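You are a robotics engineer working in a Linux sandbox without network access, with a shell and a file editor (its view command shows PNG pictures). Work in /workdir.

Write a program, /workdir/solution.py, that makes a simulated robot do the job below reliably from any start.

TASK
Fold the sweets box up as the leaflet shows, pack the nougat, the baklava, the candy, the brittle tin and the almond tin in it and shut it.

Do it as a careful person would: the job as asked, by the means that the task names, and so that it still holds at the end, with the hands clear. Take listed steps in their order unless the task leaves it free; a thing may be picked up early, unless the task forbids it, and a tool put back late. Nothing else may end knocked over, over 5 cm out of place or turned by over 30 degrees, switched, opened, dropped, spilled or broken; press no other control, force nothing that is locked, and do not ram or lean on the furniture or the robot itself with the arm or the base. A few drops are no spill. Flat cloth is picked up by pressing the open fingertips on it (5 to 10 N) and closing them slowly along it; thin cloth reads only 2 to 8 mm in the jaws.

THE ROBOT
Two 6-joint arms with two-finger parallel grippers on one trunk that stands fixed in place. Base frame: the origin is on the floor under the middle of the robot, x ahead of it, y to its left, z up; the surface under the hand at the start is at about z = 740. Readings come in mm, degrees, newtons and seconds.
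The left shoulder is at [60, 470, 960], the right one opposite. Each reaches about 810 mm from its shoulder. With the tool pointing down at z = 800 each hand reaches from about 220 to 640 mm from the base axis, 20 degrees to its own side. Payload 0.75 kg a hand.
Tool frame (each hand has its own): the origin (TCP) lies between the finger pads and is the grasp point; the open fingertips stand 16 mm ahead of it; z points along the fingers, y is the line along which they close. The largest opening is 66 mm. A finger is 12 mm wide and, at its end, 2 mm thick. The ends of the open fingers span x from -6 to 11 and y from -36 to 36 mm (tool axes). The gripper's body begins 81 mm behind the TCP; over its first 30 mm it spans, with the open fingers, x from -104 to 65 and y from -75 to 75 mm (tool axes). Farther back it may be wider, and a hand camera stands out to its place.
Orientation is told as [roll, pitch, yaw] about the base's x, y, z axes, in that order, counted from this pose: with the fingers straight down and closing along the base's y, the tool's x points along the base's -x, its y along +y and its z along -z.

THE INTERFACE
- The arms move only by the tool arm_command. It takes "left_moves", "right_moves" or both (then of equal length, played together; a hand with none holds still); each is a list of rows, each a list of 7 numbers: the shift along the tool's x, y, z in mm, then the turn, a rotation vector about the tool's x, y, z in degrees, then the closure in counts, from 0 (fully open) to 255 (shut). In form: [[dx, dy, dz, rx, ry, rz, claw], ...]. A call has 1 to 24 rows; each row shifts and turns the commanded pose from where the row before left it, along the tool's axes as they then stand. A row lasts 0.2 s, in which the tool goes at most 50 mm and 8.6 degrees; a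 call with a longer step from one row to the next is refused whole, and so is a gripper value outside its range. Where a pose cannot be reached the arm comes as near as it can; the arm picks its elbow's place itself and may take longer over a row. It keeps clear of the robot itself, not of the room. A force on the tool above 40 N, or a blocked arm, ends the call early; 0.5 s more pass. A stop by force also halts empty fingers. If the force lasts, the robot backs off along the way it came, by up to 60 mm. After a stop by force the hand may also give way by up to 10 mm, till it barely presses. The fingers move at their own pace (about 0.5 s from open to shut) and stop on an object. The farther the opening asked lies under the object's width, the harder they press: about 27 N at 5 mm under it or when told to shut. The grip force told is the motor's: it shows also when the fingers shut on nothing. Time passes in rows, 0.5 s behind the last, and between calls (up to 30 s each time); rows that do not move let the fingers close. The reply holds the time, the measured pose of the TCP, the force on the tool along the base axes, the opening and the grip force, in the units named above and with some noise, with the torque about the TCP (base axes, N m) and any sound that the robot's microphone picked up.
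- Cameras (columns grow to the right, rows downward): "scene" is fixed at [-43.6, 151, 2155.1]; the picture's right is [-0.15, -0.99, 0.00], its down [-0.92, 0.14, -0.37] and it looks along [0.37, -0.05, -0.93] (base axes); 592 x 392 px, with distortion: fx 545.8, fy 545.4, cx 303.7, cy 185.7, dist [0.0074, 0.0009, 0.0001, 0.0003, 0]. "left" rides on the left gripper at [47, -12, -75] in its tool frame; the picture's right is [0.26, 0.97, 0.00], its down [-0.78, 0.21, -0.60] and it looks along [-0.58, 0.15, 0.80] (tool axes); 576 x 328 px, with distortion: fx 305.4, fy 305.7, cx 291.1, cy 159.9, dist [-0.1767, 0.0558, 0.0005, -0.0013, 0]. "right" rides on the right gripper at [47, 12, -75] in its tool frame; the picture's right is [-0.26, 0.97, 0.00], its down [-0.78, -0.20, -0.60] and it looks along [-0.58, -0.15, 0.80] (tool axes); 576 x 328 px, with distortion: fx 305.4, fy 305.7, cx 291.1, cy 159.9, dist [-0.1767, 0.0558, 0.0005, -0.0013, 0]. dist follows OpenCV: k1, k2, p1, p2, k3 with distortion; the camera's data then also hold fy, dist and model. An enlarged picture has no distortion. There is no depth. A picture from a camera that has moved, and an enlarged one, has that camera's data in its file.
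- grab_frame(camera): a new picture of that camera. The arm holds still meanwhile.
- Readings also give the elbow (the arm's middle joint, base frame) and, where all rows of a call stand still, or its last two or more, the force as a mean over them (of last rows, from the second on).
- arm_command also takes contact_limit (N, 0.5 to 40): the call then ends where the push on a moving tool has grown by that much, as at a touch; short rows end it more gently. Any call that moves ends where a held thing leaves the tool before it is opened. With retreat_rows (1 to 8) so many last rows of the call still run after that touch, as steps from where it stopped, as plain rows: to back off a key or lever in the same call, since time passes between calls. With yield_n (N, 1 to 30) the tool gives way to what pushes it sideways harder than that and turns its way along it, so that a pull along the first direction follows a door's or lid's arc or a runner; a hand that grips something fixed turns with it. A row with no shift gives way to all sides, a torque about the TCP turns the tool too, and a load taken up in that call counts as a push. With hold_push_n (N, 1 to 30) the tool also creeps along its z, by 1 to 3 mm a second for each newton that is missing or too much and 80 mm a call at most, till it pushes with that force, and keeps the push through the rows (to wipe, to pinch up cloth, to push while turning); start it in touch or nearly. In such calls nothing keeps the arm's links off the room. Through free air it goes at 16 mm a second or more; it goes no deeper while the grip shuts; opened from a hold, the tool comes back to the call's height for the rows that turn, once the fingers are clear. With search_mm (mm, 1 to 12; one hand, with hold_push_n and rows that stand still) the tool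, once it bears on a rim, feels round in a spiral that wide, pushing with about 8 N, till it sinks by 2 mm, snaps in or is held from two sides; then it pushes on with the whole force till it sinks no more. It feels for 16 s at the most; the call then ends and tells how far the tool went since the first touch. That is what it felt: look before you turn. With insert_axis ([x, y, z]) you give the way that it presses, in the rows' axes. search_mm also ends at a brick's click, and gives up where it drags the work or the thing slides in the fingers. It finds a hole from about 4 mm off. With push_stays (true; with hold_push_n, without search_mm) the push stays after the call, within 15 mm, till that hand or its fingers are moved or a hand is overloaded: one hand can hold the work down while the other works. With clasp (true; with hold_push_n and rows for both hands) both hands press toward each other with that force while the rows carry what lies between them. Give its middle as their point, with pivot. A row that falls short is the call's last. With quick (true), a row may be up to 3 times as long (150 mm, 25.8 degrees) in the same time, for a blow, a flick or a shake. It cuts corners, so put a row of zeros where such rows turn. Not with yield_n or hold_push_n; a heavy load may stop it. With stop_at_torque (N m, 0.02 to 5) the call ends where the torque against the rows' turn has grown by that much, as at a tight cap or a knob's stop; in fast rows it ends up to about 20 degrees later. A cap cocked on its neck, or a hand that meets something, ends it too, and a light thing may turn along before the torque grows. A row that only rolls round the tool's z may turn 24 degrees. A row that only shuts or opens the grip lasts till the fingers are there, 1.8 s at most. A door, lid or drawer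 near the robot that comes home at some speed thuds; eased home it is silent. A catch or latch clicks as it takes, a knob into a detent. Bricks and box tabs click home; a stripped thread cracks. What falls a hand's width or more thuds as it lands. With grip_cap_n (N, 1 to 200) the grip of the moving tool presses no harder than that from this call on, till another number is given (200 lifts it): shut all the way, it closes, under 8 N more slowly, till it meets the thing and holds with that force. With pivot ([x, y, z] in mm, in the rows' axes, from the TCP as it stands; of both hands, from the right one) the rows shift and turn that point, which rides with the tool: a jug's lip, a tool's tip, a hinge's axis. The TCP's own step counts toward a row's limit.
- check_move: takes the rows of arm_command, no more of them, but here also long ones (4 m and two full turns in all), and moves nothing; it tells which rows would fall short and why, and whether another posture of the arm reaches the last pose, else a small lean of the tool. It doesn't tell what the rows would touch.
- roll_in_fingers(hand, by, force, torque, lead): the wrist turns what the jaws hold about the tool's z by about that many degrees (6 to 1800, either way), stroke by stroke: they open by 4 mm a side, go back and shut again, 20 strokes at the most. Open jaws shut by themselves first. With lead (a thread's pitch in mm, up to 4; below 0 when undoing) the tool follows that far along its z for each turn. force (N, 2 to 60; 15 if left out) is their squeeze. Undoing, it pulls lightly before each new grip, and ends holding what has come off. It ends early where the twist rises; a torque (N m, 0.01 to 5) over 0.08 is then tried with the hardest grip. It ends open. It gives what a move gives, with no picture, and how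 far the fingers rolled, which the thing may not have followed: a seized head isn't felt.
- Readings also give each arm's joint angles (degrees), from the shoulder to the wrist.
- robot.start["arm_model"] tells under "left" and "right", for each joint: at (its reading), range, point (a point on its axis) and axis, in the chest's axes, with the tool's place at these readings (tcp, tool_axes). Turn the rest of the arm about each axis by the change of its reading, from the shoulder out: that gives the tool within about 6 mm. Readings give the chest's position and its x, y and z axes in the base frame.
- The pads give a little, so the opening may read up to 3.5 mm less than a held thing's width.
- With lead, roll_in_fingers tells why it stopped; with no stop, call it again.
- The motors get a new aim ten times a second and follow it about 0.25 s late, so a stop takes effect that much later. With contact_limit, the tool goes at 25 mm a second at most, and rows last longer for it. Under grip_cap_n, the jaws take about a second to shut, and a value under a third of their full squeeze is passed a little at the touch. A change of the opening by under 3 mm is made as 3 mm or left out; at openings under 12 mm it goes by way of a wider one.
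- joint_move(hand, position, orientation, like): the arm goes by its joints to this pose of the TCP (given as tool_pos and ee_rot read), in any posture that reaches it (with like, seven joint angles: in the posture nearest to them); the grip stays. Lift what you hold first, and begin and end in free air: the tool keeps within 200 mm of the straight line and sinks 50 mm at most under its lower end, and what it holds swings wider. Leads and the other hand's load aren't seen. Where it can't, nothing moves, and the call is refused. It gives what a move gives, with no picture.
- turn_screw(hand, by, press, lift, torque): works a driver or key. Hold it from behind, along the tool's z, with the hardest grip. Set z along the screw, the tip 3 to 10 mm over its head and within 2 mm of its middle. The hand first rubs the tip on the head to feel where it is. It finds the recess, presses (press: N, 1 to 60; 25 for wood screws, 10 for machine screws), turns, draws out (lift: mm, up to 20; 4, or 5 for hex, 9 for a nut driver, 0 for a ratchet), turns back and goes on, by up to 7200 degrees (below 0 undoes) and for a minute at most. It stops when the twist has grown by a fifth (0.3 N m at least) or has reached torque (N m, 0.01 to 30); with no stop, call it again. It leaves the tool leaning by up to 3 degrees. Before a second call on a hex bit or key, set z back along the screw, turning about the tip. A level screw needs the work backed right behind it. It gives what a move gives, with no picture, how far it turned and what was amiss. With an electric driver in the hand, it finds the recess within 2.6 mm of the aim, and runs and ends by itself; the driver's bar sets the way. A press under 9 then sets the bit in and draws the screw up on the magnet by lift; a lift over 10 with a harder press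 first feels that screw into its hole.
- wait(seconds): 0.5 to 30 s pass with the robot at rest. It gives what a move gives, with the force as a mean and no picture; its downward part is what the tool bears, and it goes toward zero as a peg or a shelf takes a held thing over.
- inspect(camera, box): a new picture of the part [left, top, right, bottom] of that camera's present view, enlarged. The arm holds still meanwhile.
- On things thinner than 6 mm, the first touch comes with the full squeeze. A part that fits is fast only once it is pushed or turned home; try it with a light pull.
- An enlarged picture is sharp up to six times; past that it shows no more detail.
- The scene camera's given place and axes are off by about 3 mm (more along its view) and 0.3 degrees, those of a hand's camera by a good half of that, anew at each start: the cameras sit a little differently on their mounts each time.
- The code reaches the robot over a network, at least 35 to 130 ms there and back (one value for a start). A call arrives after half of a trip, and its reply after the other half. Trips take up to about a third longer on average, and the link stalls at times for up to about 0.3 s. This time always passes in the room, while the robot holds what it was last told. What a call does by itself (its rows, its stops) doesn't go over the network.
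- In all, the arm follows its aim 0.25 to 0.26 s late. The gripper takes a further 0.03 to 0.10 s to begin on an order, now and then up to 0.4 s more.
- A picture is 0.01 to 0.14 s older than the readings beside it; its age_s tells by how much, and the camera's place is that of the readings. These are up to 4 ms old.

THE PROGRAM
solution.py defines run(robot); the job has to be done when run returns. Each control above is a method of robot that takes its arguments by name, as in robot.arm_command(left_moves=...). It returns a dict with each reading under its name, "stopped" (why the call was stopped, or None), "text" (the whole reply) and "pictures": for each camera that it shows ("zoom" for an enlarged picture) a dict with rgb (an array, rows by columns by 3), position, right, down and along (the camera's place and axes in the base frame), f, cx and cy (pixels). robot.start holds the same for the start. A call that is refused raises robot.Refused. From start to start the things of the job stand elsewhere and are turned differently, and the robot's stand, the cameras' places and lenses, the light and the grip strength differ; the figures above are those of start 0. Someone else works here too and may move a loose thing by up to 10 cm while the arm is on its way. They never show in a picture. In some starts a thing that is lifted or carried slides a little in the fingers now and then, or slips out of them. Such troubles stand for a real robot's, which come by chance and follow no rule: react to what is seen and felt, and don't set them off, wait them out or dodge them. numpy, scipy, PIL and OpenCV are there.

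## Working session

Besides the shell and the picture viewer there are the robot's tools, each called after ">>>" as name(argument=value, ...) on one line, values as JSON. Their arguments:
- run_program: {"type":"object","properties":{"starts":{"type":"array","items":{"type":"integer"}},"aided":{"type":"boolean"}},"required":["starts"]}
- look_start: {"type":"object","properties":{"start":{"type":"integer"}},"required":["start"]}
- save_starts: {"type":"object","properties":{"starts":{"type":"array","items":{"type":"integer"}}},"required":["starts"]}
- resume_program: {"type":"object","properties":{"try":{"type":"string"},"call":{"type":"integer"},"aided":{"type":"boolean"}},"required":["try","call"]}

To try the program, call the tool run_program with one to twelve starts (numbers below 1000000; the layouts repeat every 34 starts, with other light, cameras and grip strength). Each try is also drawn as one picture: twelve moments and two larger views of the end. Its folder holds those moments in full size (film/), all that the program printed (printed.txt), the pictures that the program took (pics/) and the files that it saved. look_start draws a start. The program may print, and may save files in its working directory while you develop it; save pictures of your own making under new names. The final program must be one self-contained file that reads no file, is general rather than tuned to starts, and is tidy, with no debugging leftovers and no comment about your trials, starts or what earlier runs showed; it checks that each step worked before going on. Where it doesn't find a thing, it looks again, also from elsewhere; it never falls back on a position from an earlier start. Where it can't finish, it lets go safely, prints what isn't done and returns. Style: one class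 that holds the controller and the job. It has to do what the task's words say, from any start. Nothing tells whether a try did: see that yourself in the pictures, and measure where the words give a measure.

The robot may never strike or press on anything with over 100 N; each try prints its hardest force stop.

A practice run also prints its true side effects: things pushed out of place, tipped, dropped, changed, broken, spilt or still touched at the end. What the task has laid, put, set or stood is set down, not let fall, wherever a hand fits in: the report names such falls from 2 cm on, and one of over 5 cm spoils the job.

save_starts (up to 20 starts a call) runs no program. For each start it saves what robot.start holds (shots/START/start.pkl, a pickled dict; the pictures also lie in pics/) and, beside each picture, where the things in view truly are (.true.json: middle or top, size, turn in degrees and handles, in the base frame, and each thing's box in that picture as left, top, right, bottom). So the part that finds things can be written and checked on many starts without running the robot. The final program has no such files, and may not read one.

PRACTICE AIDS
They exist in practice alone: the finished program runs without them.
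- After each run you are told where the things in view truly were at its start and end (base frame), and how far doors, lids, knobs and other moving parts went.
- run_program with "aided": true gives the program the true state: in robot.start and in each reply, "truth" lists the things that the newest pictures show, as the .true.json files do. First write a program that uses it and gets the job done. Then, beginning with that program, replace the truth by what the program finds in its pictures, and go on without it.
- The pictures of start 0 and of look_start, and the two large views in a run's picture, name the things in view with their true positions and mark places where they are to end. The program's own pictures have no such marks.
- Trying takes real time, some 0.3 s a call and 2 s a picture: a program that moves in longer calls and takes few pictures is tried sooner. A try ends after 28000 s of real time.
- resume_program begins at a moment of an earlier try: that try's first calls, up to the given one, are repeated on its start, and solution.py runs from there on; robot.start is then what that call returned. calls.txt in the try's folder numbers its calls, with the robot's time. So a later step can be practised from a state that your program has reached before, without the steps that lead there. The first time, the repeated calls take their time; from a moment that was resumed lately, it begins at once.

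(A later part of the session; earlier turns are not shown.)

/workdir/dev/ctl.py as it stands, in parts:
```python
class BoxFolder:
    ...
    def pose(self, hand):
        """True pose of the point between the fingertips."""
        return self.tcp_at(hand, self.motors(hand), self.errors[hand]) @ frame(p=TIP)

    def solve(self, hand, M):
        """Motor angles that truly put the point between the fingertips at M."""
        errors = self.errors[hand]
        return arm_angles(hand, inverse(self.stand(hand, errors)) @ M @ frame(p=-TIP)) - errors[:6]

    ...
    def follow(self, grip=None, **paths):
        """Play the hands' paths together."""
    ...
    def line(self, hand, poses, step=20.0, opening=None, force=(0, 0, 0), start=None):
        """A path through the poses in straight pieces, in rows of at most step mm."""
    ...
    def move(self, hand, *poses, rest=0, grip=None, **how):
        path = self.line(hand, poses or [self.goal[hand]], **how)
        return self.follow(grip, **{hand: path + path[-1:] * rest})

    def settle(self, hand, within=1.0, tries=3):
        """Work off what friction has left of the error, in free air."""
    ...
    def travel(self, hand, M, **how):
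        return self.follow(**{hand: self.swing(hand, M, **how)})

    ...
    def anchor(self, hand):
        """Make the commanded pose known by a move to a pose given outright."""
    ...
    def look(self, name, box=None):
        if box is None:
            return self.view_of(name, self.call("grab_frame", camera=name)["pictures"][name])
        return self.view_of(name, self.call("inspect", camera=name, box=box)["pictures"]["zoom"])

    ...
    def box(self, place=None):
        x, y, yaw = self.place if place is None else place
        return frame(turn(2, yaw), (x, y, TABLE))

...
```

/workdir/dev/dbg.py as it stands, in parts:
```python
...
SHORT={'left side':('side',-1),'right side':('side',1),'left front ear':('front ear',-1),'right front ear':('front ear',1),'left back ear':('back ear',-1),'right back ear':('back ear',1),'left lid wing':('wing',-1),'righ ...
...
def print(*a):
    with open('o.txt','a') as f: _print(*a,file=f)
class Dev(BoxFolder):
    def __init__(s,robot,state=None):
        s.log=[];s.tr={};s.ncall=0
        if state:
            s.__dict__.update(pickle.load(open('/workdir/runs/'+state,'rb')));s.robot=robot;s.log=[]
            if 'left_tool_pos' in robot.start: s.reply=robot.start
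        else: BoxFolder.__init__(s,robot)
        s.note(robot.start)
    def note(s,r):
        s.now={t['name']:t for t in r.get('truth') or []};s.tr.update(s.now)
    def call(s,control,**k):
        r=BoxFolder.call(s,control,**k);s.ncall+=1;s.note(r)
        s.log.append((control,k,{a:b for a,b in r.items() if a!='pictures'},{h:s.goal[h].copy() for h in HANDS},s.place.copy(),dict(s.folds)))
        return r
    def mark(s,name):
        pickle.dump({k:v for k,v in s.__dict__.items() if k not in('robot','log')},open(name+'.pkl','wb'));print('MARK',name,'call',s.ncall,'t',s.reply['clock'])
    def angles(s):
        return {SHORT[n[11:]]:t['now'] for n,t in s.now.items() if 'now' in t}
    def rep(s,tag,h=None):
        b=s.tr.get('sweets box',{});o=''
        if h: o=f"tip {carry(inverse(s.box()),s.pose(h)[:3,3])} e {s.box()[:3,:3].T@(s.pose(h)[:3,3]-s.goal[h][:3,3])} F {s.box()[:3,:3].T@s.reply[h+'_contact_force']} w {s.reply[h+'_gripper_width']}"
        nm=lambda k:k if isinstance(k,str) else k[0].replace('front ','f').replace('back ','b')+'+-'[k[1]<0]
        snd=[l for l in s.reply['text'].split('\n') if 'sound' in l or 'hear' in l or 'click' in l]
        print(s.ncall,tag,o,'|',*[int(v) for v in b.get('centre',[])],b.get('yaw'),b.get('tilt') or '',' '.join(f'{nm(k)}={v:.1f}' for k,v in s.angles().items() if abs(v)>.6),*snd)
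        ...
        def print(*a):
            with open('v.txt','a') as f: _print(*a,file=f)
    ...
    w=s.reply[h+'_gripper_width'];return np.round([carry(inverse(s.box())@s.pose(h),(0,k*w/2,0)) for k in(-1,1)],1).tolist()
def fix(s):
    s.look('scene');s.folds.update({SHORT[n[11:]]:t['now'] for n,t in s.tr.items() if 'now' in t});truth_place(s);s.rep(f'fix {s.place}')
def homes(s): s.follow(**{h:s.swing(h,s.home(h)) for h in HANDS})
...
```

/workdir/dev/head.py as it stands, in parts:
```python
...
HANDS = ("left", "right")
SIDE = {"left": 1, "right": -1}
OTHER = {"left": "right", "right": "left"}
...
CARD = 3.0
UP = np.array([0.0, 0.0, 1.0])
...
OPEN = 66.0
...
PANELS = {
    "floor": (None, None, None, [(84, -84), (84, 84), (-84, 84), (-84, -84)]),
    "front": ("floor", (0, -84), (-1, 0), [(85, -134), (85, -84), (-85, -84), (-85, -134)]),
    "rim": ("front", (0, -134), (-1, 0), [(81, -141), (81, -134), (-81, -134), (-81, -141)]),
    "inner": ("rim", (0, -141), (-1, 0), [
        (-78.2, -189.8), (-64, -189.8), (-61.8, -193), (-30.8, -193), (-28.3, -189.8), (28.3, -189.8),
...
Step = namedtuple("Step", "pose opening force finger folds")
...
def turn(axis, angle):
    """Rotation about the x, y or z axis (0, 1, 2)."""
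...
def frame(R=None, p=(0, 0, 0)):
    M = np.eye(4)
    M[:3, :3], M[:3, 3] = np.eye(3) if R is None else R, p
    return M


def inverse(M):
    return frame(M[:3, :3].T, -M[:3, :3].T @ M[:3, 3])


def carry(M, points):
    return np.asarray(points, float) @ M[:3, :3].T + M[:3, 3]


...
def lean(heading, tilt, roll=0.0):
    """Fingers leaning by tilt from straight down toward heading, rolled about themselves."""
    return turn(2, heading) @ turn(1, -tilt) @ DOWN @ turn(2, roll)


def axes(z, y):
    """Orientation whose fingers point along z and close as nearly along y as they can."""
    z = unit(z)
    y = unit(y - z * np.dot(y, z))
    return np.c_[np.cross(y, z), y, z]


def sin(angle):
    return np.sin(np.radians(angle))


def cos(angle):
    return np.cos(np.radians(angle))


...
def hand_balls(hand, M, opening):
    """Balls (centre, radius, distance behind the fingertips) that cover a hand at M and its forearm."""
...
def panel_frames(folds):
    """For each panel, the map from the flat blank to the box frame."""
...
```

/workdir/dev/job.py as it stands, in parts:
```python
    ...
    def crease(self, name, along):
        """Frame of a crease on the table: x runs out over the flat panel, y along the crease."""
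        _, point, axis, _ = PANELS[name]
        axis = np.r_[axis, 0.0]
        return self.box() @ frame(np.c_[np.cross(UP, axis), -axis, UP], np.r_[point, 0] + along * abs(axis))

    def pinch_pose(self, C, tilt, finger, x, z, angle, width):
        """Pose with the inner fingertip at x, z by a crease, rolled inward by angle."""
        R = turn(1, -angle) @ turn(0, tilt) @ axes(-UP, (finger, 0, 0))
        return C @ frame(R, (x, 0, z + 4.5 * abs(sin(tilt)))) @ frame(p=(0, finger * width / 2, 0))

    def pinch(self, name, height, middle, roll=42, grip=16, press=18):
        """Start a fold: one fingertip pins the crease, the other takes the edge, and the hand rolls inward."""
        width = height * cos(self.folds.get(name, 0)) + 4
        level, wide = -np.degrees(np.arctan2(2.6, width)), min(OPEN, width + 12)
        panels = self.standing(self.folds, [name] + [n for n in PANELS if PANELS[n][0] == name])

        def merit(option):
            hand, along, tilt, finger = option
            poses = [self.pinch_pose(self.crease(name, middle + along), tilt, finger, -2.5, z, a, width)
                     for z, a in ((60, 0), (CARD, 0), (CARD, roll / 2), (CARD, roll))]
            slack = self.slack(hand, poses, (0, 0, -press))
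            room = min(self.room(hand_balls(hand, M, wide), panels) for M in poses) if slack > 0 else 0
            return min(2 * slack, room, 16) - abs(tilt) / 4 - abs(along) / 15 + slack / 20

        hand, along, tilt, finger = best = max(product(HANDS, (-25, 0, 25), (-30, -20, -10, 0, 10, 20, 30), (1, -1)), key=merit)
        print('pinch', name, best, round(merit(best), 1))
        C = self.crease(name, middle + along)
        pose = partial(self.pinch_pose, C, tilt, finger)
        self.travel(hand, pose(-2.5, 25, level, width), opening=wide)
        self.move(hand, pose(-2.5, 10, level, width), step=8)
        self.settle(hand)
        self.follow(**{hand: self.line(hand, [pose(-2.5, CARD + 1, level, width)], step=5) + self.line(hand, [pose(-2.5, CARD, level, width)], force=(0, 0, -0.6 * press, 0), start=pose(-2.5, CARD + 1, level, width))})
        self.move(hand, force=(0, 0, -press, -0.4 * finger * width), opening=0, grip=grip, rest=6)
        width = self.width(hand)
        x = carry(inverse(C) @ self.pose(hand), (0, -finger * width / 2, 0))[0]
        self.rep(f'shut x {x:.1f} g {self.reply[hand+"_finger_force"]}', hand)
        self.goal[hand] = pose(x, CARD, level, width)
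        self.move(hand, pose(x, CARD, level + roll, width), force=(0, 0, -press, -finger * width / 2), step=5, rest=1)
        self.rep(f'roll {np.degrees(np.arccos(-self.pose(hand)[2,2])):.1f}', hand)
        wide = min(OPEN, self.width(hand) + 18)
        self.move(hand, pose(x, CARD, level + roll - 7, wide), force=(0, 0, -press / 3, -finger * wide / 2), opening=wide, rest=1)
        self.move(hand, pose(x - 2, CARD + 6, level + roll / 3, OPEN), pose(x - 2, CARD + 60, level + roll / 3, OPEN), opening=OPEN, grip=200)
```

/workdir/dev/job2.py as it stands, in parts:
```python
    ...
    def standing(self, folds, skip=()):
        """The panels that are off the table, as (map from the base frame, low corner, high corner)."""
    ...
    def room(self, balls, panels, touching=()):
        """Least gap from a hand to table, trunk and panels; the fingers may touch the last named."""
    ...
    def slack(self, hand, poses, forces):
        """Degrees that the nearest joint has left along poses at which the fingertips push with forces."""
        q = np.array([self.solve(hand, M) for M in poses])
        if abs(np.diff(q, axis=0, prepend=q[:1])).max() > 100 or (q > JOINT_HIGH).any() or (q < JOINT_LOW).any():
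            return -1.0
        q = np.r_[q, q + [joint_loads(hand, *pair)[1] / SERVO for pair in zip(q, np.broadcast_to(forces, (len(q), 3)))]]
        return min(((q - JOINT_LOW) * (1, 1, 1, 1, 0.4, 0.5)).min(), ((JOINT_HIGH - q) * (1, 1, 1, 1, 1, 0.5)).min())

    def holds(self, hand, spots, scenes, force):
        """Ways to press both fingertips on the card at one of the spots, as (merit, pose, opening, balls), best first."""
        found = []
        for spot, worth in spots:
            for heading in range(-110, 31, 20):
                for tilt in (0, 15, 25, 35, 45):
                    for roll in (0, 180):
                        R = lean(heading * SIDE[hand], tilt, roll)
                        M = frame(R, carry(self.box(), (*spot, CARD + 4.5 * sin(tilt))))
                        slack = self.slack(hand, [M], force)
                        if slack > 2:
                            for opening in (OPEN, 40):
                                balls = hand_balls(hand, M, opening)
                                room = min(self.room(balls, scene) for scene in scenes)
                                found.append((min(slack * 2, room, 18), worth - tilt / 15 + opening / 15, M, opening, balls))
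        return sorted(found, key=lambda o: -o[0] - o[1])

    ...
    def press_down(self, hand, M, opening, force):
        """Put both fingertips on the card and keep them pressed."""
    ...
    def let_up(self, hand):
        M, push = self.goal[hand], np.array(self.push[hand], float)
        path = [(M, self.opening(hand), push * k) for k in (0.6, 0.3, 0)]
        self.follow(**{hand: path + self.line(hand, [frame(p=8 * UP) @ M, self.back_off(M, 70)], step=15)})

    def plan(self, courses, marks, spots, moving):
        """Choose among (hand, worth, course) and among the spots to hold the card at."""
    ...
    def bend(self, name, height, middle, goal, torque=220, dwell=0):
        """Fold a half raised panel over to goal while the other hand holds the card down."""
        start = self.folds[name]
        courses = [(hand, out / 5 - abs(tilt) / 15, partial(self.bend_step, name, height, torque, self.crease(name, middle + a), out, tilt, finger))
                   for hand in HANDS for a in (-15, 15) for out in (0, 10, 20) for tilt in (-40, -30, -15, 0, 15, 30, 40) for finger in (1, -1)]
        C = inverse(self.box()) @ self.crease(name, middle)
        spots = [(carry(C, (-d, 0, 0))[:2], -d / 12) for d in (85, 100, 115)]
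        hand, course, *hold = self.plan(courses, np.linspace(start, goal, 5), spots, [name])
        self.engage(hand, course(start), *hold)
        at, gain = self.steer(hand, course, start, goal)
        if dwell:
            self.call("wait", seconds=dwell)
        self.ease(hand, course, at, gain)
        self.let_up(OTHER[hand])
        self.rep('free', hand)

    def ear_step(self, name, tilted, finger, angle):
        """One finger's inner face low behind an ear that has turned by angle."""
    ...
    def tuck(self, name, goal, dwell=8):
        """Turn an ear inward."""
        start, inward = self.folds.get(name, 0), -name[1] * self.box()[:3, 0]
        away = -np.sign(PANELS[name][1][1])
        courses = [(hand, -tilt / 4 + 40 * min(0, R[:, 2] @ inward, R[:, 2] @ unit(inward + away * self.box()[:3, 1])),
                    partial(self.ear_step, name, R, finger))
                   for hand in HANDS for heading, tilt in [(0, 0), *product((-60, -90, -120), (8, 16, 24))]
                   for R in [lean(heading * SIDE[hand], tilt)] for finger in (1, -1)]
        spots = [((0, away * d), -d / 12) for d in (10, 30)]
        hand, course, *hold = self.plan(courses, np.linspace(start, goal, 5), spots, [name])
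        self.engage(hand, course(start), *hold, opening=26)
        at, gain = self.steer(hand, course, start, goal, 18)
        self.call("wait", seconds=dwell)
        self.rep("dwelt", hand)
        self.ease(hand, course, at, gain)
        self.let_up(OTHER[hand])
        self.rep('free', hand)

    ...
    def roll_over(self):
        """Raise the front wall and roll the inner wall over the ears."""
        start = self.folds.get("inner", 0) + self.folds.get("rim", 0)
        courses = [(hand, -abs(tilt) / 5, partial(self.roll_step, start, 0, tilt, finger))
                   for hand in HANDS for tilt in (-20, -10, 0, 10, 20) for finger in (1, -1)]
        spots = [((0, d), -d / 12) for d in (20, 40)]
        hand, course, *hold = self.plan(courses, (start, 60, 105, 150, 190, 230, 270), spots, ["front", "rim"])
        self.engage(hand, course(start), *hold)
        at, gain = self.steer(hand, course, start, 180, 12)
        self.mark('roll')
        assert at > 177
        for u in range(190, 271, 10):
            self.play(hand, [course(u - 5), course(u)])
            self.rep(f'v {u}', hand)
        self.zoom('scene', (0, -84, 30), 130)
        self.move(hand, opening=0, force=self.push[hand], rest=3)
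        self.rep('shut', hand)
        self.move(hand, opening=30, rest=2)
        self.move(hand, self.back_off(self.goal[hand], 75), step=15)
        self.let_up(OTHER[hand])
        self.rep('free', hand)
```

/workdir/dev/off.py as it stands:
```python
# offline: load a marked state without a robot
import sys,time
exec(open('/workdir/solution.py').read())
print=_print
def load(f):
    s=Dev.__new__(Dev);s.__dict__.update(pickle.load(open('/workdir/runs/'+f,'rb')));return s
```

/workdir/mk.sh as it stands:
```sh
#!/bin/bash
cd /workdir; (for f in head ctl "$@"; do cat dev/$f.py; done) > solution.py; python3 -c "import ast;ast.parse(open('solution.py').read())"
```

```bash
cd /workdir && python3 - <<'EOF'
import pickle
log=pickle.load(open('runs/031_start11/log.pkl','rb'))
for i in range(108,112):
    c,k,r,*_=log[i]
    print(144+i,list(k),[x[6] for x in k.get('right_moves',[])],r['stopped'],'L',r['left_tool_pos'],r['left_contact_force'],'R',r['right_tool_pos'],r['right_contact_force'],r['right_gripper_width'],r['right_finger_force'])
print([l for l in log[108][2]['text'].split('\n') if not l.startswith(('left_','right_','chest'))])
log=pickle.load(open('runs/040_start11/log.pkl','rb'));print({k:v for k,v in log[7][2].items() if not k.startswith(('left_','right_','chest','truth','text'))})
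EOF
```

```text
252 ['right_moves'] [67, 72] stopped in row 2 (right hand): the held thing left the tool; the commanded pose is now the measured one L [408.1, -42.2, 767.2] [-0.7, 2.9, 5.4] R [414.5, -148.0, 802.9] [-3.5, -4.9, 7.8] 42.4 16.5
253 ['right_moves'] [78, 85] None L [409.1, -41.9, 767.2] [-0.4, 0.5, 0.6] R [416.6, -139.2, 802.2] [-4.4, -9.7, 23.0] 44.9 4.0
254 ['right_moves'] [92, 100] None L [409.1, -41.9, 767.2] [-1.1, 0.5, 1.2] R [416.4, -135.5, 803.5] [-5.1, -8.5, 22.8] 42.0 6.7
255 ['right_moves'] [109, 117] None L [409.1, -41.9, 767.2] [-0.8, 0.6, 0.6] R [415.7, -133.7, 804.2] [-6.0, -9.9, 26.5] 39.9 13.0
['clock: 358.7', "right joints allow a turn about the tool's z of: [190.0, -160.0]", 'stopped in row 2 (right hand): the held thing left the tool; the commanded pose is now the measured one']
{'stopped': None, 'clock': 395.6, "right joints allow a turn about the tool's z of": [130.0, -210.0], 'heard': 'click, click'}
```

```bash
cd /workdir && python3 - <<'EOF'
t=open('dev/dbg.py').read()
t=t.replace("def fix(s):\n    s.look('scene');s.folds.update({SHORT[n[11:]]:t['now'] for n,t in s.tr.items() if 'now' in t});","def fix(s):\n    s.look('scene');s.folds.update(s.fresh);s.fresh={};")
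t=t.replace("s.tr.update(s.now)\n","s.tr.update(s.now);s.fresh={**getattr(s,'fresh',{}),**s.angles()}\n")
t=t.replace("s.robot=robot;s.log=[]\n","s.robot=robot;s.log=[];s.fresh={}\n")
open('dev/dbg.py','w').write(t)
EOF
cat > dev/e1.py <<'EOF'
STATE='040_start11/end.pkl'
def exp(s):
    s.ncall=283
    s.folds.update({'front':90,'rim':85,'inner':95,('side',1):89,('side',-1):89,('front ear',1):90,('front ear',-1):90,('back ear',-1):-6,('back ear',1):-12})
    for h in HANDS: s.goal[h]=s.pose(h)
    s.claw={'left':255,'right':130}
    s.call('arm_command',right_moves=[[0,0,-15,0,0,0,130]]*5,grip_cap_n=200)
    for h in HANDS: s.anchor(h)
    homes(s);fix(s)
    for k in (-1,1):
        s.tuck(('back ear',k),146,10)
        homes(s);fix(s)
    s.mark('bears')
    for n,m,g in ((('wing',-1),228,145),(('wing',1),228,145),('flap',0,125)):
        s.pinch(n,42,m)
        homes(s);fix(s)
        s.bend(n,42,m,g,180,10)
        homes(s);fix(s)
        s.mark('w'+str(g))
EOF
./mk.sh job job2 dbg e1
```

```text
(no output)
```

>>> resume_program(try="040_start11", call=283, aided=true)

```text
start 11: the program ran to its end; ended at 414 s after 5 calls; force stops 0; side effects: none; picture: runs/042_start11/film.png
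truly, at the start (base frame, mm): sweets box middle [406.0, 5.0, 741.0], turned 2.0 degrees; nougat middle [379.0, 410.0, 750.0], turned -50.0 degrees; sweets box inside top [406.0, 7.0, 743.0], turned 2.0 degrees; baklava middle [578.0, 377.0, 750.0], turned 137.0 degrees; candy middle [650.0, 348.0, 750.0], turned -89.0 degrees; brittle tin middle [679.0, -324.0, 750.0], turned 46.0 degrees; almond tin middle [353.0, -310.0, 750.0], turned 44.0 degrees; sweets box left front ear middle [301.0, -109.0, 741.0], turned to -0.0 degrees (shut 90.0, open 0.0); sweets box front wall middle [410.0, -104.0, 741.0], turned to -0.0 degrees (shut 90.0, open 0.0); sweets box left side middle [297.0, 1.0, 741.0], turned to 0.0 degrees (shut 90.0, open 0.0); sweets box wall top middle [411.0, -132.0, 741.0], turned to -0.0 degrees (shut 90.0, open 0.0); sweets box inner wall middle [412.0, -160.0, 741.0], turned to -0.0 degrees (shut 90.0, open 0.0); sweets box right front ear middle [519.0, -101.0, 741.0], turned to -0.0 degrees (shut 90.0, open 0.0); sweets box left back ear middle [293.0, 110.0, 741.0], turned to 0.0 degrees (shut 90.0, open 0.0); sweets box right side middle [515.0, 9.0, 741.0], turned to 0.0 degrees (shut 90.0, open 0.0); sweets box back wall middle [402.0, 114.0, 741.0], turned to -0.0 degrees (shut 90.0, open 0.0)
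truly, at the end (base frame, mm): sweets box middle [399.0, -60.0, 742.0], turned 5.0 degrees; nougat middle [379.0, 410.0, 750.0], turned -50.0 degrees; baklava middle [578.0, 377.0, 750.0], turned 137.0 degrees; candy middle [650.0, 348.0, 750.0], turned -89.0 degrees; brittle tin middle [679.0, -324.0, 750.0], turned 46.0 degrees; almond tin middle [353.0, -310.0, 750.0], turned 44.0 degrees; sweets box lid flap middle [372.0, 251.0, 742.0], turned to 0.0 degrees (shut 90.0, open 0.0); sweets box wall top middle [406.0, -141.0, 792.0], turned to 82.2 degrees (shut 90.0, open 0.0); sweets box left front ear middle [351.0, -146.0, 767.0], turned to 89.6 degrees (shut 90.0, open 0.0); sweets box front wall middle [406.0, -144.0, 767.0], turned to 89.5 degrees (shut 90.0, open 0.0); sweets box inner wall middle [406.0, -137.0, 768.0], turned to 96.9 degrees (shut 90.0, open 0.0); sweets box lid middle [380.0, 152.0, 741.0], turned to 0.0 degrees (shut 90.0, open 0.0); sweets box left lid wing middle [282.0, 147.0, 742.0], turned to 0.0 degrees (shut 90.0, open 0.0); sweets box right lid wing middle [479.0, 164.0, 742.0], turned to 0.3 degrees (shut 90.0, open 0.0); sweets box left side middle [315.0, -68.0, 767.0], turned to 89.0 degrees (shut 90.0, open 0.0); sweets box left back ear middle [302.0, 40.0, 766.0], turned to -6.0 degrees (shut 90.0, open 0.0)
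truly, parts that move: sweets box left front ear turns from 90 (shut) to 0 (open) degrees: -0 at the start, -0 to 90 on the way, 89.6 at the end; sweets box front wall turns from 90 (shut) to 0 (open) degrees: -0 at the start, -0 to 90.5 on the way, 89.5 at the end; sweets box left side turns from 90 (shut) to 0 (open) degrees: 0 at the start, 0 to 89 on the way, 89 at the end; sweets box wall top turns from 90 (shut) to 0 (open) degrees: -0 at the start, -0 to 83.7 on the way, 82.2 at the end; sweets box inner wall turns from 90 (shut) to 0 (open) degrees: -0 at the start, -0 to 121.3 on the way, 96.9 at the end; sweets box right front ear turns from 90 (shut) to 0 (open) degrees: -0 at the start, -0 to -0 on the way, -0 at the end; sweets box left back ear turns from 90 (shut) to 0 (open) degrees: 0 at the start, -6 to 0 on the way, -6 at the end; sweets box right side turns from 90 (shut) to 0 (open) degrees: 0 at the start, 0 to 89 on the way, 89 at the end
```

```bash
cd /workdir && cat > last.sh <<'EOF'
#!/bin/bash
cd /workdir; n=$(ls runs | sed 's/_.*//' | sort | tail -1); for d in runs/${n}_*; do echo == $d; sed -E "s/ (${1:-zzz})[+-]?=[-0-9.]*//g" $d/o.txt | cut -c1-230; tail -5 $d/printed.txt; done; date
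EOF
./last.sh 'fear|side|front|rim|inner'
```

```text
== runs/042_start11
288 fix [398.9 -60.4   5. ]  | 399 -60 742 5.0 
Traceback (most recent call last):
  File "solution.py", line 963, in run
    try: exp(s)
         ~~~^^^
  File "solution.py", line 1016, in exp
    s.tuck(('back ear',k),146,10)
    ~~~~~~^^^^^^^^^^^^^^^^^^^^^^^
  File "solution.py", line 863, in tuck
    hand, course, *hold = self.plan(courses, np.linspace(start, goal, 5), spots, [name])
                          ~~~~~~~~~^^^^^^^^^^^^^^^^^^^^^^^^^^^^^^^^^^^^^^^^^^^^^^^^^^^^^
  File "solution.py", line 764, in plan
    raise Failed(f"no room for both hands at the {moving[0]}")
<run_path>.Failed: no room for both hands at the ('back ear', -1)

MARK end call 288 t 413.5
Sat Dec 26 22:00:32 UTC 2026
```

```bash
cd /workdir && cat > /tmp/a.py <<'EOF'
exec(open('/workdir/dev/off.py').read())
s=load('042_start11/end.pkl')
print(s.place,s.folds)
for name in (('back ear',-1),('back ear',1)):
  for goal in (146,):
    start=s.folds.get(name,0);marks=np.linspace(start,goal,5);family={name}
    others=s.standing(s.folds,family);out=[]
    own=[s.standing({**s.folds,name:u},set(PANELS)-family) for u in marks]
    for hand in HANDS:
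        for heading,tilt in [(0,0),*product((-60,-90,-120),(8,16,24))]:
            for finger in (1,-1):
                R=lean(heading*SIDE[hand],tilt);steps=[s.ear_step(name,R,finger,u) for u in marks]
                sl=s.slack(hand,[t.pose for t in steps],[1.5*t.force for t in steps])
                if sl>-1:
                    rooms=[s.room(hand_balls(hand,t.pose,t.opening),others,o) for t,o in zip(steps,own)]
                    out.append((round(min(2*sl,*rooms),1),hand,heading,tilt,finger,round(sl,1),np.round(rooms),np.round([s.solve(hand,t.pose)[5] for t in steps])))
    print(name,goal)
    for o in sorted(out,key=lambda o:-o[0])[:7]: print('  ',*o)
for h in HANDS:
  for sp in ((0,-10),(0,-30)):
    H=s.holds(h,[(sp,0)],[s.standing(s.folds)],(0,0,-21));print(h,sp,[(round(o[0]),o[2][:3,2].round(1)) for o in H[:3]])
EOF
python3 /tmp/a.py
```

```text
[398.9 -60.4   5. ] {('wing', -1): 0.0, 'flap': 0.0, 'lid': 0.0, 'inner': 96.9, ('back ear', -1): -6.0, ('front ear', -1): 89.6, ('wing', 1): 0.3, 'rim': 82.2, 'back': -0.0, ('side', -1): 89.0, 'front': 89.5, ('side', 1): 89.0, ('front ear', 1): 90, ('back ear', 1): -12.3}
('back ear', -1) 146
   9.4 left -120 24 1 13.0 [35. 36. 31. 35.  9.] [111.  81.  54.  27.  -5.]
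   8.9 right -120 16 1 12.0 [21. 24. 32. 30.  9.] [-40.  -9.  21.  51.  80.]
   7.5 left -120 16 1 13.5 [35. 36. 37. 36.  7.] [126.  93.  63.  35.   5.]
   6.4 right -120 8 1 8.8 [27. 29. 32. 28.  6.] [-32.  -1.  29.  59.  90.]
   5.4 right -120 24 1 13.7 [14. 20. 32. 22.  5.] [-51. -19.  12.  42.  70.]
   5.2 left -120 8 1 11.8 [35. 36. 35. 31.  5.] [139. 104.  72.  42.  12.]
   3.7 left 0 0 1 8.2 [32. 34. 33. 27.  4.] [149. 113.  79.  48.  18.]
('back ear', 1) 146
   6.9 left -60 24 1 7.8 [35. 36. 38. 38.  7.] [-60. -24.  15.  56.  93.]
   5.4 left -60 16 1 8.5 [35. 37. 38. 34.  5.] [-54. -16.  22.  60.  96.]
   -0.8 left -90 16 1 4.7 [36. 38. 38. 26. -1.] [-61. -24.  14.  54.  91.]
   -3.5 left -90 24 1 9.3 [36. 40. 40. 26. -4.] [-72. -37.   2.  45.  83.]
left (0, -10) [(18, array([ 0. , -0.6, -0.8])), (17, array([ 0. , -0.6, -0.8])), (17, array([ 0.1, -0.4, -0.9]))]
left (0, -30) [(12, array([ 0.2, -0.5, -0.8])), (12, array([ 0.2, -0.5, -0.8])), (11, array([ 0. , -0.6, -0.8]))]
right (0, -10) [(18, array([ 0.,  0., -1.])), (18, array([ 0.,  0., -1.])), (18, array([ 0.,  0., -1.]))]
right (0, -30) [(18, array([ 0.,  0., -1.])), (18, array([ 0.,  0., -1.])), (18, array([ 0.,  0., -1.]))]
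```

```bash
cd /workdir && python3 - <<'EOF'
t=open('dev/job2.py').read()
t=t.replace('''                        R = lean(heading * SIDE[hand], tilt, roll)
                        M = frame(R, carry(self.box(), (*spot, CARD + 4.5 * sin(tilt))))
''','''                        R = lean(heading * SIDE[hand], tilt, roll)
                        M = frame(R, carry(self.box(), spot)) @ frame(p=(4.5 * np.sign(R[2, 0]) * (tilt > 0), 0, 0))
''')
t=t.replace("for opening in (OPEN, 40):","for opening in (OPEN, 40) if spot[2] == CARD else (0,):")
t=t.replace("room = min(self.room(balls, scene) for scene in scenes)","room = min(self.room(balls[balls[:, 4] > 15], scene) for scene in scenes)")
t=t.replace("spots = [(carry(C, (-d, 0, 0))[:2], -d / 12) for d in (85, 100, 115)]","spots = [(carry(C, (-d, 0, CARD)).round(3), -d / 12) for d in (85, 100, 115)]")
t=t.replace("spots = [((0, away * d), -d / 12) for d in (10, 30)]","spots = [((0, d, CARD), -d / 12) for d in (10, 30)] if away > 0 else [((0, -80, 53.5), 0)]")
t=t.replace("spots = [((0, d), -d / 12) for d in (20, 40)]","spots = [((0, d, CARD), -d / 12) for d in (20, 40)]")
open('dev/job2.py','w').write(t)
t=open('dev/e1.py').read()
a=t.index('    s.ncall=283');b=t.index('    for k in (-1,1)')
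t=t[:a]+'    fix(s)\n'+t[b:]
t=t.replace('040_start11','042_start11')
open('dev/e1.py','w').write(t)
EOF
./mk.sh job job2 dbg e1; cat > /tmp/a.py <<'EOF'
exec(open('/workdir/dev/off.py').read())
s=load('042_start11/end.pkl')
class Stop(Exception): pass
def st(*a,**k): raise Stop
s.travel=st
for f,a,after in ((s.tuck,(('back ear',-1),146),88),(s.tuck,(('back ear',1),146),88),(s.pinch,(('wing',-1),42,228),14),(s.bend,(('wing',-1),42,228,145),90),(s.pinch,(('wing',1),42,228),14),(s.bend,(('wing',1),42,228,145),90),(s.pinch,('flap',42,0),14),(s.bend,('flap',42,0,125),75)):
    t=time.time()
    try: f(*a)
    except Stop: pass
    except Failed as e: print(e)
    s.folds[a[0]]=after;print(round(time.time()-t,1))
EOF
python3 /tmp/a.py
```

```text
plan [('back ear', -1)] 3.7 [3.7 0. ] left [ 0.  0. -1.] [18.  0.] [  0.  -80.   53.5] [ 0.  0. -1.] 0
0.3
plan [('back ear', 1)] 5.4 [ 5.4 -8.7] left [ 0.1 -0.2 -1. ] [18.  0.] [  0.  -80.   53.5] [ 0.  0. -1.] 0
0.2
pinch ('wing', -1) ('left', 0, 0, -1) 15.7
0.1
plan [('wing', -1)] 8.9 [8.9 2. ] right [ 0.3  0.5 -0.8] [18. -5.] [  3.9 224.7   5.6] [-0.2 -0.5 -0.8] 66.0
0.8
pinch ('wing', 1) ('left', 0, 0, 1) 15.6
0.1
no room for both hands at the ('wing', 1)
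0.8
pinch flap ('left', 0, 0, 1) 15.7
0.1
plan ['flap'] 6.7 [16.  4.] left [ 0.  -0.3 -0.9] [ 6.7 -7.5] [  0.3 181.2   5.6] [ 0.   0.6 -0.8] 66.0
0.9
```

```bash
cd /workdir && python3 - <<'EOF'
t=open('dev/job2.py').read()
t=t.replace("spots = [(carry(C, (-d, 0, CARD)).round(3), -d / 12) for d in (85, 100, 115)]","spots = [(carry(C, (-d, a, CARD)).round(3), -d / 12 - abs(a) / 25) for d in (85, 110) for a in (-45, 0, 45)]")
open('dev/job2.py','w').write(t)
EOF
./mk.sh job job2 dbg e1; python3 /tmp/a.py
```

```text
plan [('back ear', -1)] 3.7 [3.7 0. ] left [ 0.  0. -1.] [18.  0.] [  0.  -80.   53.5] [ 0.  0. -1.] 0
0.3
plan [('back ear', 1)] 5.4 [ 5.4 -8.7] left [ 0.1 -0.2 -1. ] [18.  0.] [  0.  -80.   53.5] [ 0.  0. -1.] 0
0.2
pinch ('wing', -1) ('left', 0, 0, -1) 15.7
0.1
plan [('wing', -1)] 8.9 [8.9 2. ] right [ 0.3  0.5 -0.8] [18. -5.] [  3.9 224.7   5.6] [-0.2 -0.5 -0.8] 66.0
1.5
pinch ('wing', 1) ('left', 0, 0, 1) 15.6
0.1
plan [('wing', 1)] 5.9 [18.  3.] left [-0.3 -0.3 -0.9] [ 5.9 -8.6] [ -3.9 186.3   5.6] [ 0.2  0.5 -0.8] 40
1.5
pinch flap ('left', 0, 0, 1) 15.7
0.2
plan ['flap'] 4.7 [16.  4.] left [ 0.  -0.3 -0.9] [ 4.7 -7.1] [  0.3 186.2   5.6] [ 0.   0.6 -0.8] 66.0
1.6
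```

>>> resume_program(try="042_start11", call=288, aided=true)

```text
start 11: the program ran to its end; ended at 732 s after 180 calls; force stops 0; side effects: none; picture: runs/043_start11/film.png
truly, at the start (base frame, mm): sweets box middle [406.0, 5.0, 741.0], turned 2.0 degrees; nougat middle [379.0, 410.0, 750.0], turned -50.0 degrees; sweets box inside top [406.0, 7.0, 743.0], turned 2.0 degrees; baklava middle [578.0, 377.0, 750.0], turned 137.0 degrees; candy middle [650.0, 348.0, 750.0], turned -89.0 degrees; brittle tin middle [679.0, -324.0, 750.0], turned 46.0 degrees; almond tin middle [353.0, -310.0, 750.0], turned 44.0 degrees; sweets box left front ear middle [301.0, -109.0, 741.0], turned to -0.0 degrees (shut 90.0, open 0.0); sweets box front wall middle [410.0, -104.0, 741.0], turned to -0.0 degrees (shut 90.0, open 0.0); sweets box left side middle [297.0, 1.0, 741.0], turned to 0.0 degrees (shut 90.0, open 0.0); sweets box wall top middle [411.0, -132.0, 741.0], turned to -0.0 degrees (shut 90.0, open 0.0); sweets box inner wall middle [412.0, -160.0, 741.0], turned to -0.0 degrees (shut 90.0, open 0.0); sweets box right front ear middle [519.0, -101.0, 741.0], turned to -0.0 degrees (shut 90.0, open 0.0); sweets box left back ear middle [293.0, 110.0, 741.0], turned to 0.0 degrees (shut 90.0, open 0.0); sweets box right side middle [515.0, 9.0, 741.0], turned to 0.0 degrees (shut 90.0, open 0.0); sweets box back wall middle [402.0, 114.0, 741.0], turned to -0.0 degrees (shut 90.0, open 0.0)
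truly, at the end (base frame, mm): sweets box middle [409.0, -69.0, 742.0], turned 3.0 degrees; nougat middle [379.0, 410.0, 750.0], turned -50.0 degrees; baklava middle [578.0, 377.0, 750.0], turned 137.0 degrees; candy middle [650.0, 348.0, 750.0], turned -89.0 degrees; brittle tin middle [679.0, -324.0, 750.0], turned 46.0 degrees; almond tin middle [353.0, -310.0, 750.0], turned 44.0 degrees; sweets box lid flap middle [393.0, 227.0, 762.0], turned to 78.5 degrees (shut 90.0, open 0.0); sweets box wall top middle [414.0, -150.0, 792.0], turned to 82.1 degrees (shut 90.0, open 0.0); sweets box front wall middle [414.0, -153.0, 767.0], turned to 89.5 degrees (shut 90.0, open 0.0); sweets box inner wall middle [414.0, -146.0, 768.0], turned to 97.0 degrees (shut 90.0, open 0.0); sweets box left lid wing middle [299.0, 142.0, 746.0], turned to 12.3 degrees (shut 90.0, open 0.0); sweets box lid middle [398.0, 144.0, 741.0], turned to 0.0 degrees (shut 90.0, open 0.0); sweets box right lid wing middle [475.0, 152.0, 761.0], turned to 95.0 degrees (shut 90.0, open 0.0); sweets box left side middle [325.0, -73.0, 767.0], turned to 88.8 degrees (shut 90.0, open 0.0); sweets box right side middle [494.0, -64.0, 767.0], turned to 88.8 degrees (shut 90.0, open 0.0); sweets box back wall middle [403.0, 40.0, 742.0], turned to -0.1 degrees (shut 90.0, open 0.0)
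truly, parts that move: sweets box left front ear turns from 90 (shut) to 0 (open) degrees: -0 at the start, -0 to -0 on the way, -0 at the end; sweets box front wall turns from 90 (shut) to 0 (open) degrees: -0 at the start, -0 to 90.5 on the way, 89.5 at the end; sweets box left side turns from 90 (shut) to 0 (open) degrees: 0 at the start, 0 to 89 on the way, 88.8 at the end; sweets box wall top turns from 90 (shut) to 0 (open) degrees: -0 at the start, -0 to 82.4 on the way, 82.1 at the end; sweets box inner wall turns from 90 (shut) to 0 (open) degrees: -0 at the start, -0 to 97 on the way, 97 at the end; sweets box right front ear turns from 90 (shut) to 0 (open) degrees: -0 at the start, -0 to -0 on the way, -0 at the end; sweets box left back ear turns from 90 (shut) to 0 (open) degrees: 0 at the start, -6 to 146.9 on the way, 84.3 at the end; sweets box right side turns from 90 (shut) to 0 (open) degrees: 0 at the start, 0 to 89 on the way, 88.8 at the end
```

```bash
cd /workdir && ./last.sh 'fear|side|front|rim|inner'
```

```text
== runs/043_start11
289 fix [398.9 -60.5   4.9]  | 399 -60 742 5.0  bear-=-6.0
plan [('back ear', -1)] 3.7 [3.7 0. ] left [ 0.  0. -1.] [18.  0.] [  0.  -80.   53.5] [ 0.  0. -1.] 0
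295 press tip [ -1.5 -80.1  54.3] e [-0.1  0.  -0.1] F [ 3.1  1.8 19.3] w 0.0 | 399 -60 741 5.0  bear-=-6.0
307 got 146 off 2.7 gain 0.60 tip [-54.7  35.4  12.3] e [ 1.4 -1.2  2.1] F [-1.2  5.4  0.5] w 5.5 | 399 -60 741 5.0  bear-=146.6 bear+=-12.3
308 dwelt tip [-55.3  35.   12.2] e [ 0.8 -1.6  2. ] F [0.1 3.6 1.3] w 5.5 | 398 -61 741 5.0  bear-=146.9 bear+=-12.2
309 eased tip [-37.2  88.   13.5] e [-0.8 -0.8 -0.7] F [ 2.8 -5.4 -2.1] w 9.7 | 398 -61 741 5.0  bear-=84.7 bear+=-12.2
312 free tip [-35.6  86.9 101.4] e [ 0.9 -1.9  2.2] F [-0.1 -0.2 -1.3] w 20.8 | 398 -61 741 5.0  bear-=84.5 bear+=-12.2
314 fix [397.9 -60.7   4.9]  | 398 -61 741 5.0 
plan [('back ear', 1)] 5.4 [ 5.4 -8.7] left [ 0.1 -0.2 -1. ] [18.  0.] [  0.  -80.   53.5] [ 0.  0. -1.] 0
322 press tip [ -1.3 -79.7  54.2] e [ 0.   0.  -0.2] F [ 0.1  0.7 19. ] w 0.0 | 398 -61 741 5.0  bear+=-12.2 bear-=84.5
337 got 149 off 4.9 gain 0.45 tip [60.1 31.8 16.7] e [ 0.8 -1.9  4.6] F [-7.9  7.9  4.1] w 13.7 | 398 -61 741 5.0  bear+=150.0 bear-=84.4
338 dwelt tip [61.1 31.3 16.7] e [ 1.8 -2.4  4.7] F [-3.3  4.5  0.8] w 13.9 | 399 -61 741 5.0  bear+=149.9 bear-=84.4
339 eased tip [36.8 82.9 14.9] e [ 1.9 -0.4 -1.1] F [ 3.9 -3.5 -2.2] w 16.8 | 400 -61 742 4.0  bear+=89.4 bear-=84.4
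342 free tip [ 32.2  92.6 101. ] e [ 2.4 -1.5  0.8] F [-0.4 -1.4 -2.6] w 29.8 | 400 -61 742 4.0  bear+=89.2 bear-=84.4
344 fix [399.8 -61.4   4.1]  | 400 -61 742 4.0 
MARK bears call 344 t 514.1
pinch ('wing', -1) ('left', 0, 0, -1) 15.7
351 shut x -7.8 g 16.4 tip [-97.2 228.5   1.9] e [2.7 0.5 0.2] F [ 1.3  0.4 17.5] w 51.2 | 399 -62 742 4.0  bear-=84.4 bear+=89.1
352 roll 39.0 tip [-92.7 230.8  10.3] e [-1.   2.8 -8.7] F [ 0.8 -1.3  6.1] w 17.2 | 398 -60 742 5.0  wing-=13.2 bear-=84.4 bear+=89.1
356 fix [407.9 -66.2   2.7]  | 408 -66 742 2.0  wing-=12.6
plan [('wing', -1)] 12.8 [12.8 -2.7] right [-0.   0.6 -0.8] [16.9 -4.4] [  3.9 224.2   4.9] [-0.1 -0.4 -0.9] 66.0
363 press tip [  4.1 224.5   5.5] e [ 0.   0.1 -0.2] F [ 2.6 -2.  15.8] w 65.9 | 408 -66 742 2.0  wing-=12.6 bear-=84.4 bear+=89.0
376 got 43 off 4.6 gain 2.68 tip [-96.6 214.6  18.6] e [-6.3  1.6 -1.4] F [-14.8  -7.8   1.9] w 33.4 | 409 -65 742 2.0  wing-=25.6 bear-=84.4 bear+=89.0
378 eased tip [-98.9 213.9   9.2] e [2.8 0.9 2.3] F [4.8 5.9 0.5] w 35.9 | 409 -64 742 2.0  wing-=13.5 bear-=84.4 bear+=89.0
381 free tip [-105.6  185.5   82.2] e [-3.9  1.6 -4.6] F [ 0.7  0.5 -1.9] w 47.9 | 409 -64 742 2.0  wing-=12.2 bear-=84.4 bear+=89.0
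383 fix [408.8 -64.    2.2]  | 409 -64 742 2.0  wing-=12.2
MARK w145 call 383 t 583.0
pinch ('wing', 1) ('left', 0, 0, 1) 15.5
390 shut x -3.2 g 13.6 tip [ 99.1 227.6   1.8] e [-0.8 -0.4  0.1] F [ 1.1 -0.  18.1] w 45.8 | 410 -64 742 2.0  wing+=1.0 bear+=89.0 wing-=12.2 bear-=84.4
391 roll 38.6 tip [ 93.4 227.9  16.8] e [-0.7 -0.1 -0.6] F [ 4.8 -3.9 13.8] w 38.6 | 409 -64 742 3.0  wing+=41.1 bear+=89.0 wing-=12.2 bear-=84.4
395 fix [407.8 -64.8   3. ]  | 408 -65 741 3.0  flap=0.7 wing-=12.2 wing+=15.2
plan [('wing', 1)] 13.7 [18.  3.] left [-0.3 -0.3 -0.9] [13.7 -8.9] [-28.  185.7   5.6] [ 0.4  0.4 -0.8] 66.0
403 press tip [-27.9 186.3   6.5] e [-0.1  0.1 -0.5] F [-0.   5.4 20.7] w 65.9 | 408 -65 742 3.0  wing-=12.2 bear-=84.4 bear+=89.0 flap=0.7 wing+=15.2
417 got 150 off 2.6 gain 0.75 tip [ 46.1 243.7  16.7] e [ 0.8  0.7 -3.2] F [ 6.3 -0.8  3.6] w 22.1 | 408 -65 742 3.0  wing+=153.2 wing-=12.2 flap=0.7 bear-=84.4 bear+=88.9
419 eased tip [ 75.4 243.2  32.4] e [1.6 0.2 0.4] F [-3.9  1.2  1. ] w 24.4 | 408 -65 742 3.0  wing+=95.0 wing-=12.2 bear-=84.4 flap=0.7 bear+=88.9
422 free tip [ 81.7 253.  114.7] e [ 0.8 -1.1 -1.2] F [ 1.1 -0.1 -2.5] w 36.3 | 408 -65 742 3.0  bear-=84.4 wing-=12.2 wing+=95.0 bear+=88.9 flap=0.7
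424 fix [407.6 -65.    3.1]  | 408 -65 742 3.0  flap=0.7 wing-=12.2 wing+=95.0
MARK w145 call 424 t 656.5
pinch flap ('left', 0, 0, 1) 15.7
431 shut x -2.3 g 15.0 tip [  0.2 313.6   1.8] e [0.2 0.6 0.1] F [-1.1  0.4 18.6] w 46.8 | 408 -62 742 3.0  wing+=95.0 wing-=12.2 bear-=84.4 bear+=88.9
432 roll 39.2 tip [  0.5 310.4  16.7] e [ 0.5  1.9 -1. ] F [-2.7  4.7 20.9] w 38.6 | 408 -63 742 3.0  flap=43.3 wing+=95.0 wing-=12.2 bear-=84.4 bear+=88.9
436 fix [409.2 -69.5   3.2]  | 409 -70 741 3.0  flap=16.7 wing-=12.2 wing+=95.0
plan ['flap'] 11.8 [18.  4.] left [ 0.  -0.3 -0.9] [12.  -6.8] [-42.5 210.2   5.6] [ 0.4  0.4 -0.8] 66.0
445 press tip [-42.7 212.2   6.3] e [-0.2  0.3 -0.3] F [ 2.6  1.4 18.6] w 65.9 | 410 -68 742 3.0  wing-=12.2 bear-=84.4 flap=16.7 wing+=95.0 bear+=88.9
460 got 127 off 0.7 gain 0.89 tip [ 15.6 265.2  26.7] e [ 0.6 -0.5 -0.1] F [-1.7  5.4  2.5] w 22.9 | 410 -68 742 3.0  flap=129.5 wing-=12.3 wing+=95.0 bear-=84.4 bear+=88.8
462 eased tip [ 15.9 294.3  31.5] e [0.9 0.8 1.4] F [ 1.9 -1.6 -1.2] w 28.6 | 410 -68 742 3.0  flap=78.5 wing-=12.3 wing+=95.0 bear-=84.3 bear+=88.8
465 free tip [ 17.2 302.5 116.1] e [ 2.2 -1.2  1.6] F [ 0.7 -0.2 -1. ] w 39.5 | 409 -69 742 3.0  wing-=12.3 flap=78.5 bear-=84.3 wing+=95.0 bear+=88.8
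468 fix [409.4 -68.7   3.2]  | 409 -69 742 3.0  flap=78.5 wing-=12.3 wing+=95.0
MARK w125 call 468 t 731.9
MARK end call 468 t 731.9
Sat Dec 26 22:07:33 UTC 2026
```

```bash
cd /workdir && python3 - <<'EOF'
t=open('dev/job.py').read()
a=t.index('    def pinch(self')
t=t[:a]+'''    def pinch(self, name, height, middle, roll=42, grip=16, press=18):
        """Start a fold: one fingertip pins the crease, the other takes the edge, and the hand rolls inward."""
        width = height * cos(self.folds.get(name, 0)) + 2.5
        level, wide = -np.degrees(np.arctan2(2.6, width)), width + 5
        panels = self.standing(self.folds, [name] + [n for n in PANELS if PANELS[n][0] == name])

        def merit(option):
            hand, along, tilt, finger = option
            poses = [self.pinch_pose(self.crease(name, middle + along), tilt, finger, -2, z, a, width)
                     for z, a in ((60, 0), (CARD, 0), (CARD, roll / 2), (CARD, roll))]
            slack = self.slack(hand, poses, (0, 0, -press))
            room = min(self.room(hand_balls(hand, M, wide), panels) for M in poses) if slack > 0 else 0
            return min(2 * slack, room, 16) - abs(tilt) / 4 - abs(along) / 15 + slack / 20

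        hand, along, tilt, finger = best = max(product(HANDS, (-25, 0, 25), (-30, -20, -10, 0, 10, 20, 30), (1, -1)), key=merit)
        print('pinch', name, best, round(merit(best), 1))
        C = self.crease(name, middle + along)
        pose = partial(self.pinch_pose, C, tilt, finger)
        self.travel(hand, pose(-2, 25, level, wide), opening=wide)
        self.move(hand, pose(-2, 9, level, wide), step=8)
        self.settle(hand)
        touch = pose(-2, CARD + 1, level, wide)
        self.follow(**{hand: self.line(hand, [touch], step=4) + [(pose(-2, CARD, level, wide), wide, (0, 0, -0.6 * press, 0))]})
        self.move(hand, pose(-2, CARD, level, width), force=(0, 0, -press, -0.4 * finger * width), opening=0, grip=grip, rest=6)
        width = self.width(hand)
        x = carry(inverse(C) @ self.pose(hand), (0, -finger * width / 2, 0))[0]
        self.rep(f'shut x {x:.1f} g {self.reply[hand+"_finger_force"]}', hand)
        self.goal[hand] = pose(x, CARD, level, width)
        self.move(hand, pose(x, CARD, level + roll, width), force=(0, 0, -press, -finger * width / 2), step=5, rest=1)
        self.rep(f'roll {np.degrees(np.arccos(-self.pose(hand)[2,2])):.1f}', hand)
        self.call("wait", seconds=7)
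        wide = min(OPEN, self.width(hand) + 18)
        self.move(hand, pose(x, CARD, level + roll - 7, wide), force=(0, 0, -press / 3, -finger * wide / 2), opening=wide, rest=1)
        self.move(hand, pose(x - 2, CARD + 6, level + roll / 3, OPEN), pose(x - 2, CARD + 60, level + roll / 3, OPEN), opening=OPEN, grip=200)
'''
open('dev/job.py','w').write(t)
t=open('dev/job2.py').read()
t=t.replace("for out in (0, 10, 20) for tilt","for out in (12, 20, 28) for tilt").replace("out / 5 - abs(tilt) / 15","out / 4 - abs(tilt) / 10")
t+='''
    def lift_step(self, name, along, out, finger, angle):
        """The fingers on a wing of the lid, which has risen by angle."""
        folds = {"back": angle, "lid": 0}
        frames = panel_frames({**self.folds, **folds})
        tip = carry(frames[name], (103 * name[1], along, CARD / 2))
        R = turn(0, angle - out) @ axes(-UP, (finger, 0, 0))
        return Step(self.box() @ frame(R, tip), 26, np.zeros(3), 0, folds)

    def lift_lid(self, goal=45):
        """Take the lid by a wing and raise it, so that a hand can get behind it."""
        courses = [(hand, -abs(out - 30) / 10, partial(self.lift_step, ("wing", s), along, out, finger))
                   for hand in HANDS for s in (1, -1) for along in (205, 230) for out in (20, 30, 40) for finger in (1, -1)]
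        hand, course, *hold = self.plan(courses, np.linspace(0, goal, 4), [((0, -80, 53.5), 0)], ["back", "lid"])
        first = course(0).pose
        self.travel(hand, first @ frame(p=(0, 0, -70)), opening=26)
        self.press_down(OTHER[hand], *hold, -21 * UP)
        self.move(hand, first, step=12)
        self.move(hand, opening=0, grip=14, rest=5)
        self.rep('grip', hand)
        self.follow(**{hand: [(course(u).pose, 0, (0, 0, 0)) for u in np.linspace(0, goal, 14)]})
        self.rep('up', hand)
        self.call("wait", seconds=8)
        rest = 0.6 * goal
        self.follow(**{hand: [(course(u).pose, 0, (0, 0, 0)) for u in np.linspace(goal, rest, 6)]})
        self.move(hand, opening=26, grip=200, rest=1)
        self.move(hand, self.goal[hand] @ frame(p=(0, 0, -50)), step=15)
        self.folds.update(back=rest, lid=0)
        self.rep('free', hand)
        self.let_up(OTHER[hand])
'''
open('dev/job2.py','w').write(t)
EOF
cat > dev/e1.py <<'EOF'
STATE='043_start11/end.pkl'
def exp(s):
    for n,m,g in ((('wing',-1),228,141),):
        s.pinch(n,42,m)
        homes(s);fix(s)
        s.bend(n,42,m,g,180,10)
        homes(s);fix(s)
        s.mark('wings')
    s.lift_lid()
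    homes(s);fix(s)
EOF
./mk.sh job job2 dbg e1; cat > /tmp/a.py <<'EOF'
exec(open('/workdir/dev/off.py').read())
s=load('043_start11/end.pkl')
class Stop(Exception): pass
def st(*a,**k): raise Stop
s.travel=st
for f,a,after in ((s.pinch,(('wing',-1),42,228),20),(s.bend,(('wing',-1),42,228,145),90),(s.lift_lid,(45,),0)):
    try: f(*a)
    except Stop: pass
    except Failed as e: print(e)
    s.folds[a[0]]=after
EOF
python3 /tmp/a.py
```

```text
pinch ('wing', -1) ('left', 0, 0, -1) 16.6
plan [('wing', -1)] 7.6 [7.6 4. ] right [ 0.4  0.5 -0.8] [18.  -6.1] [  5.3 223.9   4.9] [ 0.  -0.4 -0.9] 40
plan ['back', 'lid'] 18 [18. -1.] left [ 0.  -0.6 -0.8] [18.  0.] [  0.  -80.   53.5] [ 0.  0. -1.] 0
```

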